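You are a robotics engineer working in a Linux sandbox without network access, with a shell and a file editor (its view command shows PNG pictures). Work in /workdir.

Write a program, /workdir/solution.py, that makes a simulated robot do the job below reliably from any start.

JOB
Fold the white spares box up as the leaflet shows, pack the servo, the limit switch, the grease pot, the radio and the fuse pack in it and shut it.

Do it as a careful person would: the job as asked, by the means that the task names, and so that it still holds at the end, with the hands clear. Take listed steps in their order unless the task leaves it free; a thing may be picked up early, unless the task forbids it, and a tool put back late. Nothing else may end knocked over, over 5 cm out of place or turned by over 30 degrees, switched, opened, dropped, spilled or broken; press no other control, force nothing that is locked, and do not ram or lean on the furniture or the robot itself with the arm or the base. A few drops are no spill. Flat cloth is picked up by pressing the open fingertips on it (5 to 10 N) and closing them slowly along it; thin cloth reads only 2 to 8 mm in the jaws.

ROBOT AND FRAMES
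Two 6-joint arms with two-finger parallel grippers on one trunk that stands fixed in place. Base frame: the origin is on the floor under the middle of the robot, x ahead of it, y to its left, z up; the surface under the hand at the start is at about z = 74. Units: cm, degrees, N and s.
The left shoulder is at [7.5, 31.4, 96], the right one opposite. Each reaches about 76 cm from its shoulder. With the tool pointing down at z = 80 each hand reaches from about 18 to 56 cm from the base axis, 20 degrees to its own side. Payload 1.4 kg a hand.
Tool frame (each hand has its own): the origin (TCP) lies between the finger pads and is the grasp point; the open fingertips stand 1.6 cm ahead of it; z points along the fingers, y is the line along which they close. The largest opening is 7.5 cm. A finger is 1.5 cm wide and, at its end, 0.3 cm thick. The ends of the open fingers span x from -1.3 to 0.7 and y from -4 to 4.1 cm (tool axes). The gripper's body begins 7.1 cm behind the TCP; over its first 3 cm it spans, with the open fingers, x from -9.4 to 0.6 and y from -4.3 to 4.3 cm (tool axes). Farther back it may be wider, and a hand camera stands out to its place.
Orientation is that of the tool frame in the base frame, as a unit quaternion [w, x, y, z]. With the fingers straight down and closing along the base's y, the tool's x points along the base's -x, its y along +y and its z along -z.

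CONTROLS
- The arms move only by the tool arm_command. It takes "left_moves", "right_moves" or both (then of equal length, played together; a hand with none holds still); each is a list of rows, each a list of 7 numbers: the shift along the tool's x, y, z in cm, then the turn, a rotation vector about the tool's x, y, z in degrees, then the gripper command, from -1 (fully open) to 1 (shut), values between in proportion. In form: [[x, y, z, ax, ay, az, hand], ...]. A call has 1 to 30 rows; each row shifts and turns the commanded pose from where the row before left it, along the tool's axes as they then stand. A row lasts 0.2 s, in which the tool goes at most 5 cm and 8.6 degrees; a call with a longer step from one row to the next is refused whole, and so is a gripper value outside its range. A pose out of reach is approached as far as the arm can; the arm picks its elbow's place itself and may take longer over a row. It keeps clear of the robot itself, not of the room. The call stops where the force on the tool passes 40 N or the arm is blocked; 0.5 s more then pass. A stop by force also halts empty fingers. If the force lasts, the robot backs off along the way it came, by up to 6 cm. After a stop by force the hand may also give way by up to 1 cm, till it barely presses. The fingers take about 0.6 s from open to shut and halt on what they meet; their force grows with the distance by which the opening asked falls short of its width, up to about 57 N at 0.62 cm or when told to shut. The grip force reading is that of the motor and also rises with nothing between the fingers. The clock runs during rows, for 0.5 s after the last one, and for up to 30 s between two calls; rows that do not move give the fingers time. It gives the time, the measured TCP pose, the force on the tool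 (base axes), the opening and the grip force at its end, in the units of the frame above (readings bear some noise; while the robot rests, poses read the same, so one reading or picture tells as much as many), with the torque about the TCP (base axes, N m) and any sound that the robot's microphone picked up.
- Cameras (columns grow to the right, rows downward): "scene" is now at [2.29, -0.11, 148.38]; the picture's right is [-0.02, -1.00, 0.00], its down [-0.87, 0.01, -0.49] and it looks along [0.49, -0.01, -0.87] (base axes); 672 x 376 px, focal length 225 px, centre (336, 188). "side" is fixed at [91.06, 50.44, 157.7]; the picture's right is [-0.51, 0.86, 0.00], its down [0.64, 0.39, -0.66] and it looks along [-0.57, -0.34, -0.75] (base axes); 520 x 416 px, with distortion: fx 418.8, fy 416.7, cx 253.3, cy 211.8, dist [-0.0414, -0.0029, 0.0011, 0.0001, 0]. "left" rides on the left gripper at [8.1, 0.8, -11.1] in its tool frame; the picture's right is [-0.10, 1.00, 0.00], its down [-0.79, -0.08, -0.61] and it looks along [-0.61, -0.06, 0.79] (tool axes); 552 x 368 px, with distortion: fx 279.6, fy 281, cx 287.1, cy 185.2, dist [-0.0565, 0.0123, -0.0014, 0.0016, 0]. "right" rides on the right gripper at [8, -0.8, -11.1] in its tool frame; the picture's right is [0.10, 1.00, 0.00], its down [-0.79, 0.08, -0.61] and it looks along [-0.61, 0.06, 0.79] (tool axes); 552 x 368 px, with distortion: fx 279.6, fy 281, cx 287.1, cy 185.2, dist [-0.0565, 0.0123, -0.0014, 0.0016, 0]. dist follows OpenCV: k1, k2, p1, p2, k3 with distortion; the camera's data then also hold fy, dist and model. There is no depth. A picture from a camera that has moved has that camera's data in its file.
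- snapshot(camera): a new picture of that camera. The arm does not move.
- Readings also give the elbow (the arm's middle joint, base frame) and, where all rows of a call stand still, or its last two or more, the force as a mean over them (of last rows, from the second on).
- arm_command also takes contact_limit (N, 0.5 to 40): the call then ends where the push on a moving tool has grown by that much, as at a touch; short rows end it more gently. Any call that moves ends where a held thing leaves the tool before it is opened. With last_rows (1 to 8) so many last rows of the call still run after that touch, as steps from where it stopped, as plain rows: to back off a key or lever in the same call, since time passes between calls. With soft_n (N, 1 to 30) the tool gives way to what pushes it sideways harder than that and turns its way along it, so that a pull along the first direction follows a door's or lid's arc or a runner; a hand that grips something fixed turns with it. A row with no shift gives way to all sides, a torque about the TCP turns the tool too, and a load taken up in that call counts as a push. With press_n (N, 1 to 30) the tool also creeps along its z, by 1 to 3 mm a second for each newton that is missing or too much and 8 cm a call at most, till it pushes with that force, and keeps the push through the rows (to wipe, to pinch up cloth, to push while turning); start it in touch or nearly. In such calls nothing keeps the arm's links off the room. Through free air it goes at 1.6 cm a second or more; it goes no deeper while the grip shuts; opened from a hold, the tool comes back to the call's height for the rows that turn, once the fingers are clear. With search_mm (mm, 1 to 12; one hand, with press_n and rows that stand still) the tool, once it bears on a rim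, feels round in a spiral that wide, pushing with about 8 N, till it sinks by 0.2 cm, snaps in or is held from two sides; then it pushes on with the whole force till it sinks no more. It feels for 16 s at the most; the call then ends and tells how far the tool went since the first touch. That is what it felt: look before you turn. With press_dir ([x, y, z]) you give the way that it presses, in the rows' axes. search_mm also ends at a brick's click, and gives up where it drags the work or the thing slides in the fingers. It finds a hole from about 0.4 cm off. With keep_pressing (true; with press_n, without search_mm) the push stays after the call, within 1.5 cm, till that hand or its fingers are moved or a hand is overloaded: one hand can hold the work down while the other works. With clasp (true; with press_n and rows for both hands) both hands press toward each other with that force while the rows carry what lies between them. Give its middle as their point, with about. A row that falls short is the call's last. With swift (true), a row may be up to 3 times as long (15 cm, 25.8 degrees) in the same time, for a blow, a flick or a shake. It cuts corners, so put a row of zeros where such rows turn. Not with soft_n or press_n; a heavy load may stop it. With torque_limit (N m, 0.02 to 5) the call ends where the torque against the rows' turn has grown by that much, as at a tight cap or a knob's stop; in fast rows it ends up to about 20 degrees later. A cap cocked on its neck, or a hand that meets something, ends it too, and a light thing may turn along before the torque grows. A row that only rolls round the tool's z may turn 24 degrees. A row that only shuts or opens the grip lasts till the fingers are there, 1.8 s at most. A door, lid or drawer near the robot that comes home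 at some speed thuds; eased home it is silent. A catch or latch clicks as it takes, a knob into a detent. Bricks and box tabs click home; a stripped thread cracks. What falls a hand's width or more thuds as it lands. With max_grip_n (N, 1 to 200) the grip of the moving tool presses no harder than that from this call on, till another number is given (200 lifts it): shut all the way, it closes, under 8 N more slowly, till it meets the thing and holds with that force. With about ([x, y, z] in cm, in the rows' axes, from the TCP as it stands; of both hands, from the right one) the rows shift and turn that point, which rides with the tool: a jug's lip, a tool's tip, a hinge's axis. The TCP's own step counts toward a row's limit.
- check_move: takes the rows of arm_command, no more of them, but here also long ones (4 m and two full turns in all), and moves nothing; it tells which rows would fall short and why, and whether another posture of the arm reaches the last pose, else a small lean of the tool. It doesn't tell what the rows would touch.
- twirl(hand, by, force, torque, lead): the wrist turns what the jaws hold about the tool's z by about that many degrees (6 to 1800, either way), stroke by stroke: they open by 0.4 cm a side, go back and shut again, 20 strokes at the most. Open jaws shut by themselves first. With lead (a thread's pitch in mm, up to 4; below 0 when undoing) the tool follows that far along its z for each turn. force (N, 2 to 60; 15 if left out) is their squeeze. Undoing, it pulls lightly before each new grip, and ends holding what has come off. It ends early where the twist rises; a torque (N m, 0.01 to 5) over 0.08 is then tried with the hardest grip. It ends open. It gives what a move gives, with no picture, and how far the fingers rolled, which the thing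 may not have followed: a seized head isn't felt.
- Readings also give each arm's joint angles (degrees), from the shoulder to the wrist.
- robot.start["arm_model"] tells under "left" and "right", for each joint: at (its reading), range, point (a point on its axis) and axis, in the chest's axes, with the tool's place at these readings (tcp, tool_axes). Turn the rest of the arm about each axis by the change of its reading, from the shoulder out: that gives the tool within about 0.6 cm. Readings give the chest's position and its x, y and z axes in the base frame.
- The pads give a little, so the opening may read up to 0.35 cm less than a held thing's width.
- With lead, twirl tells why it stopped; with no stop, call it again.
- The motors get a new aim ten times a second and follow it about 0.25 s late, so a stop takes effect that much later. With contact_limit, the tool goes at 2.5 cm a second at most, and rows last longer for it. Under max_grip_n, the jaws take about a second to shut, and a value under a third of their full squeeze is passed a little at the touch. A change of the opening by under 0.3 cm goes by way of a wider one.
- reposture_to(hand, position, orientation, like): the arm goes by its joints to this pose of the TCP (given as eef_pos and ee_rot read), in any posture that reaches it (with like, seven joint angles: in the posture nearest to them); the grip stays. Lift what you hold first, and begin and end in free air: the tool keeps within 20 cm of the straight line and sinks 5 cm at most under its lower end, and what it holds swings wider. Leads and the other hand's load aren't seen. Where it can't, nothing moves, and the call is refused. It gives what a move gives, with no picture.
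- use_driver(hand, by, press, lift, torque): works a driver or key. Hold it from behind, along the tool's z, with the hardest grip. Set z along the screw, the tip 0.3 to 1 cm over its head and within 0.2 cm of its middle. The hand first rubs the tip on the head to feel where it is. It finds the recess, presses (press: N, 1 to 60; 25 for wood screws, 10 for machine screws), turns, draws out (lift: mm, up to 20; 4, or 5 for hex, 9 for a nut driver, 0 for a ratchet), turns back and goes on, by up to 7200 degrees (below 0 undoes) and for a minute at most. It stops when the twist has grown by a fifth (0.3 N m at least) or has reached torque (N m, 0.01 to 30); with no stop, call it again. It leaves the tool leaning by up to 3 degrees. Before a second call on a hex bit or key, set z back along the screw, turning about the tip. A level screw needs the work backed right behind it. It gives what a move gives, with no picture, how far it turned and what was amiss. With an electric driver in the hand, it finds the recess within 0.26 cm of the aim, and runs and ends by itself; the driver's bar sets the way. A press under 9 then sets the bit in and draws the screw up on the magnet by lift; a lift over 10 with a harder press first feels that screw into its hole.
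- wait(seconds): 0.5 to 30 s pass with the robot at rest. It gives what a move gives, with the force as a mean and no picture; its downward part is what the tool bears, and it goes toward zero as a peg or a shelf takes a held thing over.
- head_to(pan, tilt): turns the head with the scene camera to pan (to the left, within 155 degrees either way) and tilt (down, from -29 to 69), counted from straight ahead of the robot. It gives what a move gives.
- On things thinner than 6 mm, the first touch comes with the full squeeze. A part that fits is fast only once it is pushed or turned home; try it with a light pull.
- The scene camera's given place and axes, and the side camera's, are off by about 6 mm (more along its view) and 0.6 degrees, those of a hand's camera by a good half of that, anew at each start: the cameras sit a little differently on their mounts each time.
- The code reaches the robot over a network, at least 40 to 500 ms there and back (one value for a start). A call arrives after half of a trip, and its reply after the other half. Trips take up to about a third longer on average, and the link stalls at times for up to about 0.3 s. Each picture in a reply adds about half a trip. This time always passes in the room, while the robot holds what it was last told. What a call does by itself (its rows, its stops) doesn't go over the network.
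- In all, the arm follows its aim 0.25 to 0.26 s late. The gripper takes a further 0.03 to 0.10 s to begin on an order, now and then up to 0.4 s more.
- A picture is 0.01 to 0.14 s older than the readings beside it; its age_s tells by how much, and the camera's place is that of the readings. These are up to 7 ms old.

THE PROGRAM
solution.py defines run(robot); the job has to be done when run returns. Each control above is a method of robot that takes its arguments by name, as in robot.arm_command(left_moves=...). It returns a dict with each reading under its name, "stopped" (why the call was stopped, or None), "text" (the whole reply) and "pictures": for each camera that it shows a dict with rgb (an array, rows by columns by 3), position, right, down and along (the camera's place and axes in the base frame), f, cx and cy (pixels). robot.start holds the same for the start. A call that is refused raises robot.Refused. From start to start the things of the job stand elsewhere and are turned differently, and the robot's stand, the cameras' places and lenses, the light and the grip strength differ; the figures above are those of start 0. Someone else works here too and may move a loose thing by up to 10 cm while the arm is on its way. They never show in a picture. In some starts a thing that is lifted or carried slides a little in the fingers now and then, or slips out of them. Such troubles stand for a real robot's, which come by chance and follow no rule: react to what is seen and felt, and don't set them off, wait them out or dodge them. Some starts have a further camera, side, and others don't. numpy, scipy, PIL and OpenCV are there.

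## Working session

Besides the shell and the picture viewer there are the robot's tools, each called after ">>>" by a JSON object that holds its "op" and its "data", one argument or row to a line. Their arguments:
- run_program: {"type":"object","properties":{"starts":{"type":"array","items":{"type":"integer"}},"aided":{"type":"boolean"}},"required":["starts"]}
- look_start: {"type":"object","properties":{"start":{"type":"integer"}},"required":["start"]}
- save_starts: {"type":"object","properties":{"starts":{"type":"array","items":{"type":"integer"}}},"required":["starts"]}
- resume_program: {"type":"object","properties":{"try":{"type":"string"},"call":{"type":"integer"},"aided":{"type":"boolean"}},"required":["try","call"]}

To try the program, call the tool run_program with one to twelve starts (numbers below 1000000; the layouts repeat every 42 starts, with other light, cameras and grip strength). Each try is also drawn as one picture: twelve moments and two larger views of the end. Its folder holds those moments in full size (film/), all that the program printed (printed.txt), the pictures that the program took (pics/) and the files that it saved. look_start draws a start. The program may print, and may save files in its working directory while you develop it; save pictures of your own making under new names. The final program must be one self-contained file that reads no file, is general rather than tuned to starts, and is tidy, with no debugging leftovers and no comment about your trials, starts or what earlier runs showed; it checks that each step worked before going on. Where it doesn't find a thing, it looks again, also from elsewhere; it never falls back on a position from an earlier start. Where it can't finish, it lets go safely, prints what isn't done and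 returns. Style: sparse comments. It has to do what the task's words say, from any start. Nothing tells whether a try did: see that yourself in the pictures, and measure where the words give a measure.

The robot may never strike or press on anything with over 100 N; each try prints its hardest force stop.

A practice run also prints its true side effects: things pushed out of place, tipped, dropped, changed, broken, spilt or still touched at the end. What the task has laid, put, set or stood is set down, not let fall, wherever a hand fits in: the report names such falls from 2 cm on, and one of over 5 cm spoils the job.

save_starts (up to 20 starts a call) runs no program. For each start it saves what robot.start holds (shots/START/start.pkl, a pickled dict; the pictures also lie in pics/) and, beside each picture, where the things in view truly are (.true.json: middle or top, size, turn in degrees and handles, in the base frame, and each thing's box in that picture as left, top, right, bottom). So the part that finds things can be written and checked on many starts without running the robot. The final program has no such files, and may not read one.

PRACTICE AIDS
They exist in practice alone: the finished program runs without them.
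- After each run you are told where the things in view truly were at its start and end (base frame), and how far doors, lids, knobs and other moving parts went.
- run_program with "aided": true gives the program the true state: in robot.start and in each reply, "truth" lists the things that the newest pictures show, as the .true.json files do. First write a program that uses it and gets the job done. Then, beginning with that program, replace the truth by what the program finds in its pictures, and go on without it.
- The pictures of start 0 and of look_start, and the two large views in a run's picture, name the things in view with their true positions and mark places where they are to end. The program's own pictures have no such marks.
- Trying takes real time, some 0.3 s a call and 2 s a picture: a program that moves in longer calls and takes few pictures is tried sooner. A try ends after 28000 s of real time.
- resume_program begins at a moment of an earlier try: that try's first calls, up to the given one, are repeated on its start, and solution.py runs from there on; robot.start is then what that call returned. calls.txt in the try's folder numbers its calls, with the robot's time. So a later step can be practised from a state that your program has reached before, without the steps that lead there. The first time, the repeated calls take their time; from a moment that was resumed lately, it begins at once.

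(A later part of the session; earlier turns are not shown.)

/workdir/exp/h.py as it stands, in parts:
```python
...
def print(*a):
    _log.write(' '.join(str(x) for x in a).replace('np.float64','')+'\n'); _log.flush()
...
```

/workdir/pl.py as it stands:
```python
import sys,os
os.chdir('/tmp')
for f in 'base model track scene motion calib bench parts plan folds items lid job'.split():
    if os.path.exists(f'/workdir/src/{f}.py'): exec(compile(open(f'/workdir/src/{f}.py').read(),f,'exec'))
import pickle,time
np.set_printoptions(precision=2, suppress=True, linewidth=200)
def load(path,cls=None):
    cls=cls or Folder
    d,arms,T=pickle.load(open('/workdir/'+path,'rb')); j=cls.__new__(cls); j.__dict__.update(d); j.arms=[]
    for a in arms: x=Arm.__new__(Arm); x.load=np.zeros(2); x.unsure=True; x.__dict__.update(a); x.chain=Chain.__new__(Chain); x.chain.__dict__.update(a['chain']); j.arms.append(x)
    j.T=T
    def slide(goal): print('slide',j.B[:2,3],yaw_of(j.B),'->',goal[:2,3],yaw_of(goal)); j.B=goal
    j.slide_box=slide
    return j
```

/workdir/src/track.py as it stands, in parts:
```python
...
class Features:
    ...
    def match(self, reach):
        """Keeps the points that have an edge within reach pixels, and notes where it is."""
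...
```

```bash
cd /workdir; ./tr 078_start64 217 256 b "fold_ear|let_go" | cut -c1-150; ./tr 078_start42 212 232 b "fold_ear|let_go" | cut -c1-150; ./tr 078_start73 150 169 b "fold_ear|let_go" | cut -c1-150; ./tr 078_start45 321 340 b "fold_ear|let_go" | cut -c1-150; grep -n "!!" runs/078_start49/log.txt | head -5 | cut -c1-200; ls runs/078_start49/film; grep -E "^\[(217|236) .*look" runs/078_start64/log.txt | cut -c1-200
```

```text
226 approac -1,78 l p9.5,12.1,3.35 e-0.1,0.1,0.3 w4.03 g0 F-2,0,2 r p-0.1,-12.9,-0.29 e-0.1,-0.1,-0.2 w0.03 g45 F-1,-3,18 
228 fold_ea -1,92 l p8.7,12.0,2.64 e0.2,-0.0,-0.4 w0.23 g60 F8,-1,0 r p-0.1,-12.9,-0.29 e-0.1,-0.0,-0.2 w0.03 g44 F-1,-2,18 
229 fold_ea 134,83 l p5.1,7.0,2.86 e-2.4,1.1,-0.3 w0.29 g60 F7,2,0 r p0.0,-13.0,-0.30 e0.0,-0.1,-0.2 w0.03 g45 F2,-5,18 
230 fold_ea 136,82 l p5.2,6.9,2.90 e-2.4,1.0,-0.2 w0.29 g60 F-3,3,0 r p0.0,-13.0,-0.30 e0.0,-0.1,-0.2 w0.03 g44 F0,-4,17 
231 fold_ea 88,83 l p4.6,9.0,3.26 e-0.9,0.3,0.1 w0.19 g60 F3,1,1 r p0.2,-12.8,-0.30 e0.2,0.0,-0.2 w0.03 g44 F0,-2,17 
232 let_go 78,79 l p5.6,8.8,3.10 e0.1,0.1,-0.1 w2.50 g0 F-11,3,1 r p0.2,-12.8,-0.30 e0.2,0.1,-0.2 w0.03 g45 F0,-1,17 
233 let_go 78,79 l p5.9,8.6,6.99 e0.4,-0.1,-0.7 w2.50 g0 F1,-0,-3 r p0.2,-12.8,-0.30 e0.2,0.1,-0.2 w0.03 g45 F-0,-1,17 
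244 approac 78,79 l p6.2,9.7,3.77 e-0.0,0.3,0.3 w3.97 g0 F0,-0,2 r p-0.1,-13.0,-0.26 e-0.1,-0.1,-0.2 w0.03 g44 F0,-1,15 
246 fold_ea 77,80 l p6.2,9.5,3.38 e0.3,-0.0,-0.1 w0.23 g60 F7,1,4 r p-0.1,-13.0,-0.26 e-0.1,-0.1,-0.2 w0.03 g44 F-0,-1,15 
247 fold_ea 154,81 l p7.9,6.2,3.09 e0.1,0.4,-0.1 w0.22 g60 F-10,3,-0 r p-0.1,-13.0,-0.24 e-0.1,-0.1,-0.2 w0.03 g44 F0,-0,16 
248 fold_ea 155,82 l p7.9,6.2,3.10 e0.1,0.3,-0.1 w0.22 g60 F-8,2,1 r p-0.1,-13.0,-0.24 e-0.1,-0.1,-0.2 w0.03 g44 F-1,-1,15 
249 fold_ea 93,80 l p6.1,8.6,3.38 e0.3,-0.1,-0.1 w0.22 g60 F6,-1,6 r p-0.1,-13.0,-0.26 e-0.1,-0.1,-0.2 w0.03 g44 F0,-2,15 
250 let_go 91,79 l p6.0,8.6,3.31 e0.2,-0.1,-0.1 w2.48 g0 F1,-1,2 r p-0.1,-13.0,-0.26 e-0.1,-0.1,-0.2 w0.03 g44 F-0,-1,16 
251 let_go 91,79 l p6.1,8.6,7.27 e0.3,-0.1,-0.7 w2.48 g0 F2,-1,-3 r p-0.1,-13.0,-0.26 e-0.1,-0.1,-0.2 w0.03 g44 F0,-2,15 
221 approac -0,78 l p9.4,12.2,3.38 e-0.1,0.2,0.3 w4.00 g0 F-0,1,2 r p-0.1,-13.0,-0.17 e-0.1,-0.1,-0.3 w0.00 g31 F2,-1,15 
224 fold_ea 0,80 l p9.2,11.9,3.10 e0.1,-0.1,0.1 w0.17 g57 F3,-1,4 r p-0.1,-13.0,-0.16 e-0.1,-0.1,-0.3 w0.00 g31 F6,-1,15 
225 fold_ea 148,80 l p7.5,6.0,3.36 e-0.5,0.1,0.1 w0.22 g58 F5,-0,5 r p-0.1,-13.0,-0.17 e-0.1,-0.1,-0.3 w0.00 g31 F4,-2,15 
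226 fold_ea 148,80 l p7.5,5.9,3.36 e-0.4,0.1,0.1 w0.23 g58 F4,1,4 r p-0.1,-13.0,-0.17 e-0.1,-0.1,-0.3 w0.00 g32 F3,-2,14 
227 fold_ea 93,80 l p5.9,8.5,3.69 e-0.1,-0.2,0.1 w0.17 g57 F3,-2,4 r p-0.1,-13.0,-0.16 e-0.1,-0.1,-0.3 w0.00 g31 F2,-2,15 
228 let_go 86,79 l p6.1,8.5,3.63 e0.1,-0.2,0.0 w2.48 g0 F-3,2,3 r p-0.1,-13.0,-0.16 e-0.1,-0.1,-0.3 w0.00 g30 F2,-2,14 
229 let_go 86,79 l p6.4,8.3,7.62 e0.4,-0.4,-0.5 w2.48 g0 F-0,-0,-2 r p-0.1,-13.0,-0.16 e-0.1,-0.1,-0.3 w0.00 g32 F2,-1,13 
159 approac -0,76 l p9.4,12.1,3.37 e0.0,0.1,0.3 w4.02 g0 F-1,-1,3 r p-3.0,-12.8,-0.10 e0.0,0.1,-0.3 w0.02 g41 F-3,-3,17 
161 fold_ea 0,82 l p9.1,12.0,2.92 e0.0,-0.0,-0.1 w0.22 g57 F7,-5,3 r p-3.0,-12.8,-0.10 e0.0,0.1,-0.3 w0.02 g41 F-1,-3,16 
162 fold_ea 134,78 l p5.8,7.0,3.43 e-2.1,1.2,0.2 w0.34 g57 F-2,6,5 r p-2.4,-13.4,-0.09 e0.6,-0.6,-0.3 w0.02 g41 F-2,-3,16 
163 fold_ea 136,77 l p5.9,6.9,3.43 e-2.0,1.1,0.2 w0.34 g57 F2,4,6 r p-2.4,-13.4,-0.09 e0.6,-0.6,-0.3 w0.02 g41 F-2,-2,15 
164 fold_ea 89,77 l p5.5,8.8,3.62 e-0.4,0.1,0.1 w0.20 g57 F-8,7,2 r p-2.3,-13.5,-0.07 e0.7,-0.6,-0.3 w0.02 g41 F-1,-3,16 
165 let_go 79,77 l p5.9,8.6,3.42 e-0.0,-0.1,-0.1 w2.53 g0 F2,-2,2 r p-2.3,-13.5,-0.07 e0.7,-0.6,-0.3 w0.02 g41 F-1,-4,16 
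166 let_go 79,77 l p6.0,8.5,7.38 e0.1,-0.2,-0.7 w2.53 g0 F2,-1,-3 r p-2.3,-13.5,-0.07 e0.7,-0.6,-0.3 w0.02 g42 F-2,-3,16 
328 approac -0,78 l p9.3,12.0,3.31 e-0.2,-0.0,0.2 w3.99 g0 F-5,3,1 r p-0.1,-13.0,-0.24 e-0.1,-0.2,-0.2 w0.00 g43 F-0,-2,15 
330 fold_ea 1,92 l p8.9,12.0,2.69 e0.3,0.0,-0.4 w0.21 g57 F9,-4,0 r p-0.1,-13.0,-0.24 e-0.1,-0.1,-0.2 w0.00 g44 F-0,-2,13 
331 fold_ea 145,86 l p6.2,6.1,2.80 e-1.4,0.3,-0.3 w0.24 g57 F4,-3,-1 r p0.1,-12.8,-0.23 e0.1,0.1,-0.2 w0.00 g43 F-2,-0,14 
332 fold_ea 146,85 l p6.2,6.1,2.84 e-1.4,0.3,-0.3 w0.25 g58 F0,-1,-1 r p0.1,-12.8,-0.24 e0.1,0.1,-0.2 w0.00 g43 F-2,-0,14 
333 fold_ea 91,85 l p4.7,8.9,3.22 e-0.9,0.2,0.0 w0.20 g57 F-11,6,0 r p0.2,-12.8,-0.24 e0.2,0.1,-0.2 w0.00 g43 F-0,0,14 
334 let_go 85,78 l p4.7,8.9,3.36 e-0.9,0.2,0.2 w2.50 g0 F-7,6,1 r p0.2,-12.8,-0.24 e0.2,0.1,-0.2 w0.00 g43 F-1,0,12 
335 let_go 85,78 l p5.8,8.5,7.10 e0.2,-0.2,-0.6 w2.50 g0 F0,-1,-3 r p0.2,-12.8,-0.24 e0.2,0.1,-0.2 w0.00 g44 F-0,1,14 
41:   !! 379 stopped in row 5 (right hand): the held thing left the tool; the commanded pose is now the measured one []
54:   !! 463 stopped in row 1 (left hand): the force on the tool passed its limit at 40 N (the readings are from after the  []
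57:   !! 475 stopped in row 2 (left hand): the force on the tool passed its limit at 40 N (the readings are from after the  []
118:   !! 875 stopped in row 1 (left hand): the force on the tool passed its limit at 42 N (the readings are from after the  []
00_0s.png
01_113s.png
02_326s.png
03_450s.png
04_722s.png
05_918s.png
06_1095s.png
07_1183s.png
08_1334s.png
09_1487s.png
10_1580s.png
11_1631s.png
[217 642r] look left back ear- B=(40.7,6.1,-6.3) true(40.8,5.5,-8) side+=76/78? side-=75/75 back ear-=91/92 share 0.89
[236 725r] look left back ear+ B=(40.1,6.1,-2.5) true(40.3,5.6,-4) side+=78/79 back ear+=78/78 side-=72/75? back ear-=92/92 share 0.92
```

```bash
cd /workdir; grep -E "look" runs/078_start81/log.txt | sed -E 's/^(\[[0-9]+) .*true(\([^)]*\)).*(back ear\+=[^ ]*).*(back ear-=[^ ]*).*/\1 \2 \3 \4/' | tail -32 | cut -c1-90 | paste - - ; ./sm 078 81 | sed -E 's/^([^:]*:).*\|3\|/\1/; s/\|5\|.*//'; ./tr 078_start81 804 875 l "hoist|push|raise" | cut -c1-100
```

```text
[438 (39.7,-0.6,-15) back ear+=84/84 back ear-=89/78	[458 (39.6,-0.6,-15) back ear+=84/84 back ear-=89/78
[473 (39.0,-0.6,-14) back ear+=83/84 back ear-=89/78	[492 (39.3,-0.8,-14) back ear+=83/84 back ear-=90/78
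[513 (39.5,-0.8,-14) back ear+=84/84 back ear-=90/78	[531 (39.8,-0.9,-15) back ear+=84/84 back ear-=90/78
[548 (39.7,-1.0,-15) back ear+=84/84 back ear-=90/78	[568 (39.6,-1.0,-15) back ear+=85/84 back ear-=89/78
[583 (40.6,-1.1,-16) back ear+=85/84 back ear-=89/78	[594 (40.6,-1.3,-5) back ear+=84/84 back ear-=89/78
[617 (40.5,-1.3,-4) back ear+=84/84 back ear-=89/78	[634 (40.3,-2.2,-5) back ear+=85/84 back ear-=89/78
[650 (40.3,-2.4,-4) back ear+=85/84 back ear-=89/78	[662 (40.3,-2.4,-4) back ear+=84/84 back ear-=90/78
[673 (40.4,-2.4,-4) back ear+=85/84 back ear-=90/78	[685 (40.4,-2.4,-4) back ear+=85/84 back ear-=90/78
[695 (39.9,-2.4,-4) back ear+=85/84 back ear-=90/78	[708 (39.9,-2.4,-4) back ear+=84/84? back ear-=90/78?
[718 (39.9,-2.4,-4) back ear+=85/84 back ear-=91/78	[729 (39.9,-2.4,-4) back ear+=84/84 back ear-=91/78
[740 (39.9,-2.4,-4) back ear+=84/84 back ear-=91/78	[752 (40.4,-2.4,-5) back ear+=84/84 back ear-=90/78
[766 (40.4,-2.4,-5) back ear+=84/84 back ear-=91/78	[781 (40.4,-2.4,-5) back ear+=84/84 back ear-=91/78
[791 (40.4,-2.4,-5) back ear+=84/84 back ear-=91/78	[819 (40.0,-2.4,-5) back ear+=84/84? back ear-=91/79?
[844 (39.9,-2.6,-5) back ear+=84/84? back ear-=91/80?	[874 (39.9,-2.6,-5) back ear+=85/85? back ear-=91/91?
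[913 (39.8,-4.0,-6) back ear+=85/171? back ear-=91/152?	[949 (39.7,-4.8,-6) back ear+=85/158? back ear-=91/158?
[983 (39.5,-6.2,-7) back ear+=85/155? back ear-=91/104?	[1023 (40.4,-2.2,-6) back ear+=84/166? back ear-=92/166?
start81: [299]roll: r24→16 >(38.7,0.2,-13) [331]lift front→24,64 [353]lift front→34,67 [376]tuck ♪click, click [423]seat |4| [438]w+: l→19 l→35 l→74 l→96 [513]w-: l→10 l→35 l→73 l !579FORCE→73 >(39.3,0.1,-2) l→95 [617]flap: l→17 l→65 
807 approac 80,0?,-0,67,96,96? p7.8,21.2,2.46 e-0.1,0.2,0.2 w3.00 g0 F0,0,2 
810 hoist 80,0?,-0,67,97,96? p7.9,20.9,2.25 e-0.1,-0.1,-0.0 w0.22 g50 F-8,0,2 
811 hoist 80,0?,24,67,98,96? p8.2,15.9,10.67 e0.3,0.4,0.3 w0.22 g50 F-7,7,1 
812 hoist 79,0?,23,67?,97,96? p7.7,16.0,10.69 e-0.2,0.5,0.3 w0.19 g50 F-5,6,0 
813 hoist 79,0?,8,67,96,96? p7.7,19.9,5.58 e-0.3,0.2,-0.3 w0.19 g50 F7,-2,-3 
814 hoist 79,0?,6,67?,96,96? p7.9,19.7,5.59 e-0.0,-0.0,-0.3 w2.48 g0 F9,-1,-2 
815 hoist 79,0?,6,67?,96,96? p7.9,21.0,9.31 e0.4,-0.2,-0.3 w2.48 g0 F0,-0,-3 
833 approac 83,0?,6,67,96,96? p7.8,20.7,4.11 e-0.1,0.1,0.2 w3.00 g0 F-0,-1,3 
835 hoist 83,0?,6,67,97,96? p7.8,20.7,3.82 e-0.1,0.1,-0.1 w0.22 g50 F1,1,2 
836 hoist 83,0?,26,67,98,96? p8.2,15.7,10.45 e0.3,0.2,0.1 w0.18 g50 F-7,8,-1 
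837 hoist 83,0?,26,67,98,96? p8.1,15.7,10.46 e0.2,0.2,0.1 w0.18 g49 F-4,5,0 
838 hoist 83,0?,12,67,97,96? p7.9,19.8,5.56 e0.0,0.0,-0.3 w0.18 g50 F7,-2,-2 
839 hoist 83,0?,9,67?,96,96? p8.1,19.7,5.67 e0.2,-0.0,-0.2 w2.51 g0 F-4,1,-2 
840 hoist 83,0?,9,67,96,96? p7.9,21.0,9.17 e0.4,-0.1,-0.4 w2.51 g0 F0,0,-2 
856 travel 85,0?,9,67,96?,96? p-0.2,33.7,8.12 e-0.2,0.1,0.3 w0.00 g34 F-2,-1,2 
857 push 85,0?,9,67,96?,96? p-0.2,33.6,2.07 e-0.2,0.1,0.2 w0.00 g34 F-1,1,3 
858 settle 85,0?,9,67,96?,96? p-0.1,33.6,1.82 e-0.1,0.0,-0.0 w0.00 g34 F-7,-3,2 
859 push 85,0?,9,67,96,96 p0.2,29.9,3.31 e0.2,0.3,-0.7 w0.00 g35 F3,1,-4 
860 push 85,0?,17,67,96,96 p0.4,28.3,7.31 e0.4,0.5,-0.7 w0.00 g35 F7,5,-1 
861 push 85,0?,24,66,96,96 p0.4,25.6,10.56 e0.4,0.6,-0.8 w0.00 g35 F5,3,-3 
862 push 85,0?,35,66,96,96 p0.2,22.2,13.41 e0.2,0.5,-0.7 w0.00 g35 F5,4,-1 
863 push 85,0?,48,66,96,96 p0.2,18.8,15.29 e0.2,0.4,-0.7 w0.00 g35 F8,2,-1 
864 push 85,0?,61,66,96,96 p0.1,15.2,16.53 e0.1,0.4,-0.6 w0.00 g35 F8,3,0 
865 push 85,0?,76,66,96,96 p-0.1,11.5,16.94 e-0.1,0.2,-0.5 w0.00 g34 F-1,1,-1 
866 push 85,0?,86,66,96,96 p-0.1,8.1,17.01 e-0.1,0.3,-0.1 w0.00 g34 F1,2,3 
867 push 85,0?,85,66,96,96 p-0.1,6.8,16.86 e-0.1,0.2,0.2 w0.00 g35 F-3,4,4 
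868 raise_b 85,0?,85,66,98,97 p-0.1,6.7,16.82 e-0.1,0.1,0.1 w0.00 g35 F-3,2,4 
869 back_of 85,0?,44,66,96,96 p0.1,24.9,11.25 e0.1,-0.1,-0.1 w0.00 g34 F-8,-3,1 
870 back_of 85,0?,44,66,96?,96? p0.6,29.9,11.14 e0.6,-0.1,-0.2 w0.00 g35 F-6,-2,-0 
```

```bash
cd /workdir; python3 - <<'EOF'
import glob,re
for d in sorted(glob.glob('runs/07[68]_*')):
    last={}; prev=''; out=[]
    for l in open(d+'/log.txt'):
        m=re.match(r'\[(\d+) \d+r\] look',l)
        if m:
            for n,a in re.findall(r'((?:back|front) ear[+-])=-?\d+/(-?\d+)(?!\d*\?)',l):
                a=int(a)
                if n in last and a<last[n]-2: out.append(f'{m[1]} {n} {last[n]}->{a} after {prev}')
                last[n]=a
        elif l.startswith('[') and 'close' not in l: prev=l.strip()[:50]
    print(d[5:],out)
EOF
```

```text
076_start12 ['353 back ear- 91->85 after [342] slide to (42.7,-15.3,23)']
076_start13 ['711 back ear+ 80->73 after [691] grasp radio left (0, np.True_)']
076_start14 []
076_start15 []
076_start16 []
076_start2 ['590 front ear- 81->76 after [530] tuck']
076_start33 ['364 front ear- 73->69 after [341] sweep roll left at 0 side 1 pitch 12 top 43 ', '756 back ear- 91->85 after [732] grasp limit switch right (41, False)']
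076_start39 ['598 back ear- 90->74 after [588] slide to (41.6,5.7,-12)']
076_start4 []
076_start5 []
076_start6 ['312 back ear- 92->89 after [299] slide to (42.5,0.3,-1)', '444 back ear- 89->86 after [434] slide to (40.1,-1.2,-16)', '851 back ear- 86->82 after [832] grasp fuse pack left (0, np.True_)']
076_start9 []
078_start42 []
078_start43 []
078_start45 []
078_start49 ['696 back ear- 90->87 after [676] grasp radio left (0, np.True_)']
078_start61 ['457 front ear- 81->73 after [439] sweep roll right at 8 side -1 pitch 12 top 4']
078_start62 []
078_start64 []
078_start66 ['231 back ear- 92->88 after [220] slide to (44.9,2.3,-29)']
078_start69 ['405 back ear- 91->88 after [395] slide to (38.3,2.1,8)', '420 front ear+ 81->67 after [405] sweep roll right at 11 side -1 pitch 0 top 4', '456 back ear- 88->84 after [443] slide to (38.4,-0.9,-10)']
078_start73 []
078_start77 []
078_start81 ['218 back ear- 91->85 after [207] slide to (40.4,9.2,-21)', '251 back ear- 85->77 after [238] slide to (40.5,9.3,-24)']
```

```bash
cd /workdir; ./tr 078_start49 786 885 b | grep -v -E "^[0-9]+ (pin_aim)" | cut -c1-165 | sed -E 's/ g[0-9]+//g' | head -75; echo; ./tr 078_start43 838 871 b "tuck|push|press" | sed -E 's/ g[0-9]+//g' | cut -c1-165 | tail -16
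```

```text
787 travel 81,0?,17?,72?,99?,92? r p-0.0,-11.7,8.06 e-0.0,-0.1,0.1 w0.00 F0,-1,3 
788 tuck_fl 81,0?,17?,72?,99?,92? r p0.0,-11.8,4.05 e0.0,-0.2,0.2 w0.00 F-0,0,2 
789 settle 81,0?,17?,72?,99?,92? r p0.1,-11.6,3.82 e0.1,-0.1,0.0 w0.00 F1,-1,3 
790 tuck_fl 81,0?,17?,72?,99?,92? r p-0.1,-9.4,3.81 e-0.1,0.2,0.0 w0.00 F-5,-2,3 
791 settle 81,0?,17?,72?,99?,92? r p0.1,-9.4,3.83 e0.1,0.1,0.0 w0.00 F-6,-1,3 
792 travel 81,0?,17,72,99?,92? l p-0.1,27.8,19.36 e-0.1,0.1,0.3 w0.02 F0,-0,2 r p0.1,-9.4,3.83 e0.1,0.1,0.0 w0.00 F-4,-1,2 
793 push 81,0?,17,72,99?,92 l p-0.3,27.8,13.41 e-0.3,0.1,0.3 w0.02 F-1,-0,2 
794 settle 81,0?,17,72,99,92? l p0.0,27.7,13.04 e0.0,0.1,-0.1 w0.02 F-4,-1,0 
795 push 81,0?,18,72,99,92 l p0.1,22.4,14.17 e0.1,-0.0,-0.3 w0.02 F2,3,-2 
796 push 81,0?,22,72,99,92 l p0.1,18.6,16.30 e0.1,-0.2,-0.2 w0.02 F0,1,-2 
797 push 81,0?,25,72,99,92 l p-0.0,14.7,17.41 e-0.0,-0.1,-0.2 w0.02 F8,2,-0 
798 push 81,0?,29,72,99,92 l p-0.1,10.8,17.57 e-0.1,-0.0,-0.2 w0.02 F-3,1,-1 
799 push 81,0?,35,72,99,92 l p-0.0,8.6,14.32 e-0.0,-0.1,0.1 w2.60 F-1,1,4 
800 push 81,82,36,72?,99,92 l p0.1,8.8,10.34 e0.1,-0.3,0.3 w5.38 F-1,1,4 
801 push 81,90,34,72?,99?,92? l p0.1,9.1,7.93 e0.1,-0.3,0.1 w6.90 F-4,2,3 r p0.1,-9.4,3.78 e0.1,0.1,-0.0 w0.00 F-2,-1,3 
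802 push 81,90,42,72?,99?,92? l p0.1,8.2,7.41 e0.1,-0.1,0.1 w6.89 F-6,3,3 
803 push 81,90,52,72?,99?,92? l p0.1,7.5,6.70 e0.1,0.2,0.1 w6.89 F0,2,3 
804 push 81,90,65,72,99?,92? l p0.1,6.8,5.64 e0.1,0.2,0.0 w6.89 F1,2,4 
805 tuck_fl 81,90,65,72,99,92? l p0.1,6.7,5.62 e0.1,0.1,-0.0 w6.89 F-1,3,4 r p0.4,-12.3,10.20 e0.4,0.1,-0.5 w0.00 F0,1,-4 
806 settle 81,90,65,72,99,92? r p0.0,-12.3,10.73 e0.0,0.0,0.0 w0.00 F5,1,-2 
807 tuck_fl 81,87,70,93,99?,92? l p0.2,6.7,5.61 e0.2,0.1,-0.0 w6.89 F-2,1,3 r p-0.6,-7.5,9.36 e-0.6,-0.1,0.4 w0.00 F-1,-3,3 
808 settle 81,86,72,96,99?,92? l p0.2,6.6,5.60 e0.2,0.1,-0.0 w6.90 F-1,2,2 r p-0.3,-7.4,8.86 e-0.3,-0.0,-0.1 w0.00 F-6,-3,3 
809 settle 81,86,71,99,99?,92? l p0.2,6.6,5.60 e0.2,0.1,-0.0 w6.90 F-0,3,3 r p0.2,-7.3,8.92 e0.2,0.1,-0.0 w0.00 F-6,-1,1 
810 settle 81,86,71,99,99?,92? l p0.2,6.6,5.57 e0.2,-0.0,-0.1 w6.93 F7,2,2 r p0.3,-7.4,8.90 e0.3,-0.0,-0.0 w0.00 F-7,-2,1 
811 settle 81,86,72,99,99?,92? l p0.2,6.5,5.56 e0.2,-0.0,-0.1 w6.89 F5,2,0 r p0.2,-7.4,8.77 e0.2,-0.0,-0.2 w0.00 F6,-0,-0 
812 tuck_fl 81,90,75,103,99?,92? l p0.3,6.1,5.31 e0.3,-0.3,0.3 w6.70 F-2,3,3 r p0.1,-8.0,5.68 e0.1,-0.1,-0.0 w0.00 F-1,-0,3 
813 tuck_fl 81,90,75,109,99?,92? l p0.4,5.7,5.38 e0.4,-0.6,0.8 w6.60 F-4,8,14 r p0.2,-8.0,5.66 e0.2,-0.2,-0.0 w0.00 F-1,-1,3 
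814 tuck_fl 81,91,75,73,99?,92? l p0.3,5.6,5.38 e0.3,-0.7,0.8 w6.60 F-0,8,14 r p-0.2,-6.5,9.18 e-0.2,0.0,0.2 w0.00 F-6,-3,3 
815 tuck_fl 81,90,76,73,99?,92? l p0.3,5.7,5.34 e0.3,-0.6,0.7 w6.60 F-1,6,12 r p0.1,-4.6,8.09 e0.1,1.9,2.9 w0.00 F-1,-2,18 
816 press 81,90,76,73,99?,92? l p0.3,5.7,5.33 e0.3,-0.6,0.7 w6.60 F-1,5,12 r p0.1,-4.6,8.03 e0.1,1.9,2.6 w0.00 F-2,-2,17 
817 press 81,90,76,73,99?,92? l p0.3,5.6,5.33 e0.3,-0.7,0.7 w6.60 F-1,5,12 r p0.1,-4.7,8.05 e0.1,1.9,2.3 w0.00 F2,-0,13 
818 press 81,91,76,73,99?,92? l p0.4,5.6,5.34 e0.4,-0.7,0.7 w6.61 F-1,5,12 r p0.1,-4.7,8.06 e0.1,1.8,2.0 w0.00 F2,2,11 
819 press 81,91,76,73,99?,92? l p0.4,5.6,5.33 e0.4,-0.7,0.7 w6.61 F-1,5,12 r p0.2,-4.8,8.07 e0.2,1.8,1.7 w0.00 F2,2,8 
820 tuck_fl 81,90,85,50,99?,92? l p0.3,5.9,4.80 e0.3,-0.4,0.2 w6.61 F-0,1,3 r p0.5,-6.3,6.26 e0.5,0.3,-0.1 w0.00 F-1,1,5 
821 tuck_fl 81,90,85,50,99,92? l p0.3,8.5,10.23 e0.3,-0.3,-0.4 w6.61 F0,-0,-3 
822 lift_of 81,84,69,58,99,92? l p0.1,8.6,10.18 e0.1,-0.2,-0.4 w6.61 F1,-2,-2 r p0.8,-6.1,12.75 e0.8,0.4,-0.1 w0.00 F1,0,-3 
823 tuck_fl 81,72,57,60,99,92 l p0.1,8.7,10.20 e0.1,-0.1,-0.4 w6.61 F2,-1,-3 r p0.7,-13.4,14.58 e0.7,0.1,-0.2 w0.00 F1,0,-3 
824 travel 81?,72?,57?,60?,99?,92? l p-20.6,49.1,23.10 e0.0,-0.1,0.1 w7.52 F3,3,2 r p-6.3,-45.5,23.14 e0.0,0.3,0.1 w7.52 F5,-3,1 
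825 shut_li 81?,72?,57?,60?,99?,92? l p-20.6,49.1,23.08 e-0.0,-0.1,0.1 w7.52 F3,2,1 r p-6.3,-45.5,23.14 e0.0,0.3,0.1 w7.52 F3,-2,1 
827 travel 81,72?,57?,60,99?,92? r p-0.1,-11.5,8.08 e-0.1,0.0,0.1 w0.00 F-1,-1,3 
828 tuck_fl 81,72?,57?,60?,99?,92? r p-0.2,-11.7,4.05 e-0.2,-0.1,0.3 w0.00 F-1,0,3 
829 settle 81,72?,57?,60?,99?,92? r p-0.0,-11.5,3.80 e-0.0,0.0,0.0 w0.00 F-4,-1,2 
830 tuck_fl 81,72?,57?,60?,99?,92? r p-0.0,-9.5,3.82 e-0.0,0.1,0.0 w0.00 F-2,-1,3 
831 travel 81,72?,51,60,99?,92? l p-0.2,15.3,19.80 e-0.2,0.1,0.3 w2.42 F-1,1,2 r p0.0,-9.4,3.76 e0.0,0.2,-0.0 w0.00 F-3,-1,3 
832 push 81,72?,51,60,99,92 l p-0.3,15.3,13.66 e-0.3,0.2,0.2 w2.42 F-1,0,3 
833 settle 81,72?,51,60,99,92 l p0.0,15.1,13.43 e0.0,-0.0,-0.1 w2.42 F-7,0,1 
834 push 81,72?,55,60,99,92 l p0.1,10.8,12.11 e0.1,-0.3,0.3 w3.84 F0,1,4 
835 push 81,60,62,60?,99,92 l p-0.1,10.2,9.08 e-0.1,-0.4,1.0 w6.71 F-0,4,9 
836 push 80,64,61,60?,99,92? l p-0.2,8.6,8.84 e-0.2,-0.2,1.2 w6.95 F0,11,14 r p0.2,-10.2,3.12 e0.2,-0.6,-0.7 w0.00 F-0,-6,2 
837 push 80,66,60,60?,99,92? l p-0.3,8.1,8.68 e-0.3,0.2,1.7 w6.94 F-2,22,22 r p0.2,-10.2,3.10 e0.2,-0.7,-0.7 w0.00 F-1,-7,4 
838 push 80,67,60,60?,99,92? l p-0.5,7.2,8.45 e-0.5,0.2,2.3 w6.94 F-0,25,28 r p0.2,-10.7,2.78 e0.2,-1.2,-1.0 w0.00 F0,-11,3 
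839 back_of 80,67?,51,60,99,87 l p0.5,11.5,13.11 e0.5,-0.1,-0.4 w2.40 F0,-1,-3 r p0.1,-9.7,3.43 e0.1,-0.2,-0.4 w0.00 F-1,-2,2 
840 back_of 80,67?,51,60,99,87 l p0.4,16.5,13.28 e0.4,-0.1,-0.2 w2.40 F0,-1,-3 r p0.1,-9.7,3.44 e0.1,-0.2,-0.4 w0.00 F-2,-1,1 
841 tuck_fl 80,67?,51,60,99,87 l p0.3,16.5,13.39 e0.3,-0.1,-0.1 w2.40 F-2,-1,-2 r p0.4,-11.3,7.60 e0.4,0.2,-0.4 w0.00 F0,0,-3 
842 travel 80?,67?,51?,60?,99?,87? l p-20.5,49.7,23.18 e0.1,-0.3,0.2 w7.46 F2,5,2 r p-6.7,-44.6,23.20 e-0.0,0.5,0.2 w7.50 F4,-3,2 
843 shut_li 80?,67?,51?,60?,99?,87? l p-20.5,49.7,23.17 e0.1,-0.3,0.2 w7.46 F1,3,0 r p-6.7,-44.6,23.13 e0.0,0.4,0.1 w7.50 F2,-1,1 
845 travel 80,67?,51?,60,99?,87? r p-0.1,-11.6,8.18 e-0.1,-0.0,0.2 w0.01 F-0,-1,3 
846 tuck_fl 80,67?,51?,60?,99?,87? r p-0.1,-11.6,3.94 e-0.1,-0.1,0.1 w0.01 F1,-1,3 
847 tuck_fl 80,67?,51?,60?,99?,87? r p-0.2,-9.5,3.94 e-0.2,0.1,0.1 w0.01 F-2,-1,2 
848 settle 80,67?,51?,60?,99?,87? r p-0.0,-9.5,3.90 e-0.0,0.1,0.1 w0.01 F-5,-1,3 
849 travel 80,67?,51,60,99?,87 l p-0.2,14.9,19.96 e-0.2,0.1,-0.0 w2.26 F7,-0,1 r p0.1,-9.5,3.91 e0.1,0.1,0.1 w0.01 F-4,-1,2 
850 push 80,67?,51,60,99,87 l p-0.4,14.9,14.35 e-0.4,0.1,0.4 w2.26 F0,-0,2 
851 settle 80,67?,51,60,99,87 l p0.1,14.8,13.87 e0.1,0.0,-0.1 w2.26 F-7,-0,0 
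852 push 80,67?,55,60,99,87 l p0.1,10.5,12.35 e0.1,-0.2,0.2 w3.67 F-0,2,2 
853 push 80,61,62,60?,99,87? l p-0.0,9.9,9.11 e-0.0,-0.5,0.8 w6.61 F-2,5,10 r p0.1,-9.5,3.89 e0.1,0.1,0.1 w0.01 F-3,-0,2 
854 push 80,63,61,60?,99,87? l p-0.2,8.7,8.88 e-0.2,-0.2,1.2 w6.95 F-2,13,14 r p0.2,-10.1,3.40 e0.2,-0.6,-0.4 w0.01 F-2,-6,3 
855 push 80,65,61,60?,99,87? l p-0.3,7.8,8.70 e-0.3,-0.1,1.7 w6.96 F-3,18,21 r p0.1,-10.5,3.12 e0.1,-1.0,-0.7 w0.01 F-0,-7,3 
856 push 80,67,60,60?,99,87? l p-0.5,7.2,8.42 e-0.5,0.2,2.2 w6.90 F2,27,27 r p0.1,-10.6,3.11 e0.1,-1.1,-0.7 w0.01 F-0,-10,4 
857 back_of 80,67?,51,60,99,84 l p0.5,11.2,13.47 e0.5,-0.1,-0.5 w2.29 F1,-1,-3 r p0.1,-9.8,3.59 e0.1,-0.3,-0.2 w0.01 F-2,-3,2 
858 back_of 80,67?,51,60,99,84 l p0.4,16.4,13.48 e0.4,0.1,-0.5 w2.29 F-1,1,-3 
859 tuck_fl 80,67?,51,60,99,84 l p0.4,16.4,13.55 e0.4,0.1,-0.4 w2.29 F-2,0,-2 r p0.5,-11.5,7.83 e0.5,0.1,-0.2 w0.01 F1,1,-4 
860 travel 80?,67?,51?,60?,99?,84? l p-20.8,50.1,23.16 e-0.0,-0.3,0.2 w7.45 F4,4,2 r p-6.6,-44.1,23.22 e-0.2,0.5,0.2 w7.47 F5,-3,2 
861 shut_li 80?,67?,51?,60?,99?,84? l p-20.8,50.1,23.14 e-0.0,-0.2,0.1 w7.45 F4,5,1 r p-6.6,-44.2,23.18 e-0.2,0.4,0.2 w7.47 F4,-1,1 
863 travel 80,67?,51?,60,99?,84? l p-21.2,50.6,23.13 e-0.0,-0.2,0.1 w7.45 F1,2,1 r p-0.1,-11.6,8.07 e-0.1,-0.0,0.1 w0.01 F-0,-0,3 
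864 tuck_fl 80,67?,51?,60?,99?,84? r p-0.1,-11.6,3.99 e-0.1,-0.0,0.2 w0.01 F0,1,3 

853 push 88,90,40,69?,98?,94? l p-0.0,8.2,7.60 e-0.0,-0.2,0.2 w6.89 F-7,4,3 
854 push 88,90,51,69?,98?,94? l p-0.1,7.4,6.81 e-0.1,-0.0,0.2 w6.89 F-5,4,3 
855 push 88,90,64,69,98?,94? l p-0.1,6.6,5.68 e-0.1,0.0,0.1 w6.90 F-1,2,4 r p0.1,-9.5,3.63 e0.1,0.0,-0.2 w0.00 F0,-1,1 
856 tuck_fl 88,90,64,69,98,94? l p-0.1,6.6,5.65 e-0.1,0.0,0.0 w6.90 F-1,2,4 r p0.3,-12.5,10.21 e0.3,-0.1,-0.6 w0.00 F-0,1,-3 
857 settle 88,90,64,69,98,94 r p-0.0,-12.4,10.91 e-0.0,-0.0,0.1 w0.00 F4,-0,-3 
858 tuck_fl 88,89,67,95,98?,94? l p-0.1,6.6,5.63 e-0.1,-0.0,0.0 w6.88 F-1,2,4 r p-0.4,-7.5,9.53 e-0.4,-0.1,0.6 w0.00 F0,-3,3 
859 settle 88,86,71,96,98?,94? l p0.1,6.6,5.60 e0.1,0.0,-0.0 w6.88 F-1,2,3 r p-0.1,-7.4,8.94 e-0.1,-0.0,0.0 w0.00 F-7,-3,2 
860 tuck_fl 88,88,80,102,98?,94? l p0.2,6.2,5.03 e0.2,-0.2,-0.0 w6.76 F-5,3,1 r p0.1,-7.9,5.57 e0.1,-0.0,-0.1 w0.00 F-1,-1,3 
861 tuck_fl 88,89,83,103,98?,94? l p0.2,6.1,4.89 e0.2,-0.2,0.3 w6.54 F-6,6,5 r p0.1,-8.1,5.35 e0.1,-0.2,-0.4 w0.00 F-1,-3,2 
862 tuck_fl 88,88,84,93,98?,94? l p0.2,6.1,4.83 e0.2,-0.2,0.2 w6.55 F-2,2,5 r p-0.1,-6.4,9.18 e-0.1,0.2,0.2 w0.00 F-1,-1,3 
863 tuck_fl 88,88,90,89,98?,94? l p0.2,6.1,4.73 e0.2,-0.2,0.1 w6.55 F-1,1,2 r p-0.1,-6.2,5.33 e-0.1,0.3,0.1 w0.00 F-0,-1,4 
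864 press 88,88,92,88,98?,94? l p0.2,6.1,4.71 e0.2,-0.2,0.1 w6.55 F-2,1,2 r p-0.0,-6.4,4.83 e-0.0,0.1,-0.3 w0.00 F1,-0,4 
865 tuck_fl 88,88,92,88,98?,94? l p0.1,6.2,4.65 e0.1,-0.1,0.0 w6.55 F-1,0,2 r p0.0,-6.5,4.72 e0.0,0.1,-0.4 w0.00 F-0,-0,3 
866 tuck_fl 88,88,92,87,98?,94? l p0.4,8.5,10.10 e0.4,-0.3,-0.5 w6.55 F-0,-1,-3 r p0.0,-6.5,4.70 e0.0,0.1,-0.5 w0.00 F-1,-0,2 
867 lift_of 88,87,92,87,98?,94? l p0.2,8.6,10.14 e0.2,-0.2,-0.5 w6.55 F2,-2,-3 r p0.5,-6.5,11.22 e0.5,0.1,-0.5 w0.00 F1,0,-3 
868 tuck_fl 88,87,92,87,98?,94? r p0.4,-13.2,13.02 e0.4,0.3,-0.6 w0.00 F-2,1,-3 
```

```bash
cd /workdir; python3 - <<'EOF'
import glob,re
for d in sorted(glob.glob('runs/078_*')):
    tr={int(l.split()[0]):l for l in open(d+'/trace.txt')}
    for l in open(d+'/log.txt'):
        m=re.match(r'\s+!! (\d+) stopped in row (\d+).*force on',l)
        if m:
            c=int(m[1]); s=''
            for k in (c-3,c-2,c-1,c):
                t=tr.get(k,''); x=[x for x in re.finditer(r'\|\w p\S+,\S+,(\S+) e\S+ w(\S+) g(\S+) F(\S+)',t) if abs(float(x[1]))<6]
                s+=f" {t.split()[1][:8]}"+(f"(z{x[0][1]} g{x[0][3]} F{x[0][4]})" if x else '') if t else ''
            print(d[14:],c,'row',m[2],s)
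EOF
grep -E "^\[(637|648|701|725|737|749|753|6[0-9][0-9]) .*look" runs/078_start77/log.txt | sed -E 's/.*(B=[^ ]*).*(wing-=[^ ]*).*(share.*)/\1 \2 \3/'; python3 ps.py 078 2>/dev/null | tail -3 | cut -c1-300
```

```text
42 137 row 2  press<se(z0.15 g0 F3,-4,8) press<se(z-0.38 g0 F1,3,29) press<se(z-0.29 g0 F2,1,29) roll_to<(z0.09 g0 F-1,4,11)
42 183 row 2  press<se(z-0.40 g0 F-3,1,36) press<se(z-0.37 g0 F-1,-2,29) press<se(z-0.30 g0 F-0,-2,28) roll_to<(z0.15 g4 F-1,2,12)
42 472 row 5  roll_to<(z-0.65 g13 F5,-1,25) roll_to<(z-0.11 g6 F-1,0,28) roll_to<(z0.40 g9 F-4,1,28) roll_to<(z1.45 g1 F1,1,3)
42 504 row 2  settle<a(z0.45 g0 F-7,0,2) press<se(z-0.06 g0 F-1,0,3) press<se(z-0.66 g0 F-4,2,29) roll_to<(z-0.30 g0 F6,-1,8)
45 199 row 6  press<se(z0.08 g0 F3,3,11) press<se(z-0.61 g0 F-1,-1,33) press<se(z-0.54 g0 F-1,-0,29) roll_to<(z0.01 g3 F-1,-3,10)
45 518 row 2  settle<a(z0.55 g0 F-3,1,2) press<se(z0.00 g0 F-4,1,3) press<se(z-0.56 g0 F-3,0,28) roll_to<(z-0.22 g0 F-4,-0,8)
45 604 row 2  press<se(z-0.05 g0 F4,1,3) press<se(z-0.66 g0 F-9,2,35) press<se(z-0.57 g0 F-6,2,28) roll_to<(z-0.22 g4 F3,4,16)
45 657 row 1  press<se(z0.01 g0 F4,-1,6) press<se(z-0.64 g0 F-5,-5,29) press<se(z-0.60 g0 F-6,-3,28) roll_to<(z-0.12 g1 F-2,-3,13)
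49 463 row 1  settle<a(z0.55 g0 F-6,2,3) press<se(z0.01 g0 F-2,-0,2) press<se(z-0.56 g0 F1,-1,29) roll_to<(z-0.15 g0 F2,-2,7)
49 475 row 2  settle<a(z0.53 g0 F-6,0,2) press<se(z-0.00 g0 F-4,0,3) press<se(z-0.71 g0 F-4,1,28) roll_to<(z-0.22 g0 F3,1,8)
49 875 row 1  push<tuc(z3.15 g38 F-3,-6,3) push<tuc(z3.14 g39 F-2,-7,4) push<tuc(z2.85 g38 F-2,-12,5) push<tuc(z2.71 g39 F0,-4,1)
61 667 row 4  approach(z0.72 g0 F0,1,2) settle<a(z0.50 g0 F4,-2,2) press<se(z-0.02 g0 F2,-0,2) press<se(z-0.20 g0 F6,-4,22)
61 678 row 4  approach(z0.65 g0 F0,1,3) settle<a(z0.54 g0 F2,0,3) press<se(z-0.02 g0 F0,1,3) press<se(z-0.19 g0 F4,3,20)
62 493 row 4  approach(z0.42 g0 F-0,1,2) settle<a(z0.47 g0 F0,-1,-2) press<se(z0.15 g0 F0,-2,2) press<se(z-0.15 g0 F-2,-1,5)
62 637 row 2  settle<a(z0.51 g0 F-7,3,2) press<se(z-0.08 g0 F-6,3,2) press<se(z-0.60 g0 F0,-0,27) roll_to<(z-0.18 g0 F-3,-0,6)
64 170 row 6  press<se(z0.12 g0 F3,4,10) press<se(z-0.69 g0 F-5,4,34) press<se(z-0.61 g0 F-3,4,28) roll_to<(z0.01 g0 F5,5,12)
64 536 row 4  roll_to<(z0.55 g0 F1,3,16) roll_to<(z0.38 g0 F-7,1,21) sweep<h(z0.43 g0 F-2,1,18) sweep<h(z2.23 g0 F-1,-2,7)
64 546 row 3  settle<a(z0.50 g0 F-6,2,3) press<se(z-0.01 g0 F-0,-1,2) press<se(z-0.62 g0 F1,-1,28) roll_to<(z-0.24 g0 F4,-1,7)
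64 642 row 2  roll_to<(z0.96 g27 F-5,-2,25) roll_to<(z0.81 g27 F-5,-2,29) sweep<h(z0.81 g27 F-5,-1,30) sweep<h(z1.04 g6 F4,-0,6)
77 89 row 3  press<se(z0.20 g0 F3,-4,14) press<se(z-0.49 g0 F-2,-5,34) press<se(z-0.38 g0 F-4,-5,28) roll_to<(z0.09 g0 F1,-3,15)
77 585 row 2  settle<a(z0.47 g0 F-8,-4,2) press<se(z0.07 g0 F0,-0,2) press<se(z-0.59 g0 F6,2,27) roll_to<(z-0.14 g0 F4,1,6)
77 637 row 2  press<se(z0.18 g0 F0,1,12) press<se(z-0.54 g0 F-5,4,35) press<se(z-0.42 g0 F-3,6,29) roll_to<(z0.06 g4 F2,2,17)
77 648 row 2  settle<a(z0.45 g0 F4,3,2) press<se(z-0.02 g0 F3,3,8) press<se(z-0.63 g0 F-3,-1,29) roll_to<(z-0.11 g1 F-1,-2,15)
77 701 row 2  press<se(z-0.62 g0 F-5,-3,30) press<se(z-0.49 g0 F-4,-2,30) press<se(z-0.47 g0 F-3,-3,29) roll_to<(z-0.08 g2 F-3,-4,9)
77 725 row 3  press<se(z0.23 g0 F1,3,12) press<se(z-0.43 g0 F-4,7,36) press<se(z-0.32 g0 F-4,6,28) roll_to<(z0.07 g5 F4,4,16)
77 737 row 2  press<se(z0.16 g0 F-0,5,17) press<se(z-0.41 g0 F-5,6,34) press<se(z-0.33 g0 F-4,6,28) roll_to<(z0.09 g2 F-1,4,16)
77 749 row 2  press<se(z0.06 g0 F1,0,4) press<se(z-0.58 g0 F-5,1,31) press<se(z-0.49 g0 F-4,3,28) roll_to<(z-0.11 g2 F3,3,13)
81 579 row 4  roll_to<(z0.21 g0 F1,1,26) roll_to<(z0.73 g0 F0,-0,24) roll_to<(z1.11 g0 F1,-1,20) roll_to<(z1.67 g0 F2,0,8)
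[613 2104r] look left wing+ B=(37.0,15.8,-19.4) true(37.3,14.7,-21) front=90/89? roll=180/179? side+=89/89 front ear+=90/90? back ear+=90/90 wing+=94/97 side-=87/89? front ear-=90/90? back ear-=91/90 share 0.89
B=(36.9,15.4,-20.1) wing-=10/12 share 0.76
B=(36.8,15.6,-20.3) wing-=10/12 share 0.81
B=(37.0,15.9,-20.6) wing-=81/12 share 0.75
B=(36.5,15.5,-21.0) wing-=6/8 share 0.72
B=(36.6,15.3,-21.3) wing-=24/24 share 0.73
B=(36.6,13.2,-16.6) wing-=88/25 share 0.76
wing 1.7:0(-9,24) 1.8:0(-4,-12) 1.8:0(-12,12) 2.0:9(2) 2.1:0(-6) 2.1:0(-11,12) 2.3:7(-5) 2.3:0(-8) 2.4:9(-4) 2.4:9(-4) 2.5:13(-31) 2.6:19(-4) 2.6:0(-11) 2.6:24(-5) 2.7:0(-11,24) 3.0:0(-11,-12) 3.0:16(-10) 3.1:13(-32) 3.4:0(-32) 3.4:16(7,-12) 4.2:0(11) 4.7:5(11,12) 4.8:4(11,12) 5.1:6(7) 5.2:29(15) 5.
flap 14.2:18(117) 14.2:23(46) 14.8:17(98) 15.1:27(90) 15.2:24(89) 16.1:20(-128) 17.0:25(88) 17.7:24(86,12) 18.0:12(83) 18.5:22(136) 18.9:25(92) 20.5:25(92) 22.4:25(86) 27.9:0(142,-12)
roll 4.9:17(-54,12) 5.4:0(-36,12) 7.9:0(-63,12) 8.6:20(-92,24) 9.9:27(-73,12) 10.0:10(-66,12) 10.3:13(-100,12) 10.6:23(67,12) 11.2:15(-100,12) 11.4:9(-97,12) 12.4:12(-108,12) 12.6:17(-62,24) 12.8:7(-86,12) 13.0:18(-90,12) 13.4:15(-108,12) 13.5:6(-106,12) 14.3:24(-100,12) 14.4:7(-98,12) 14.4:8(-97,12
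```

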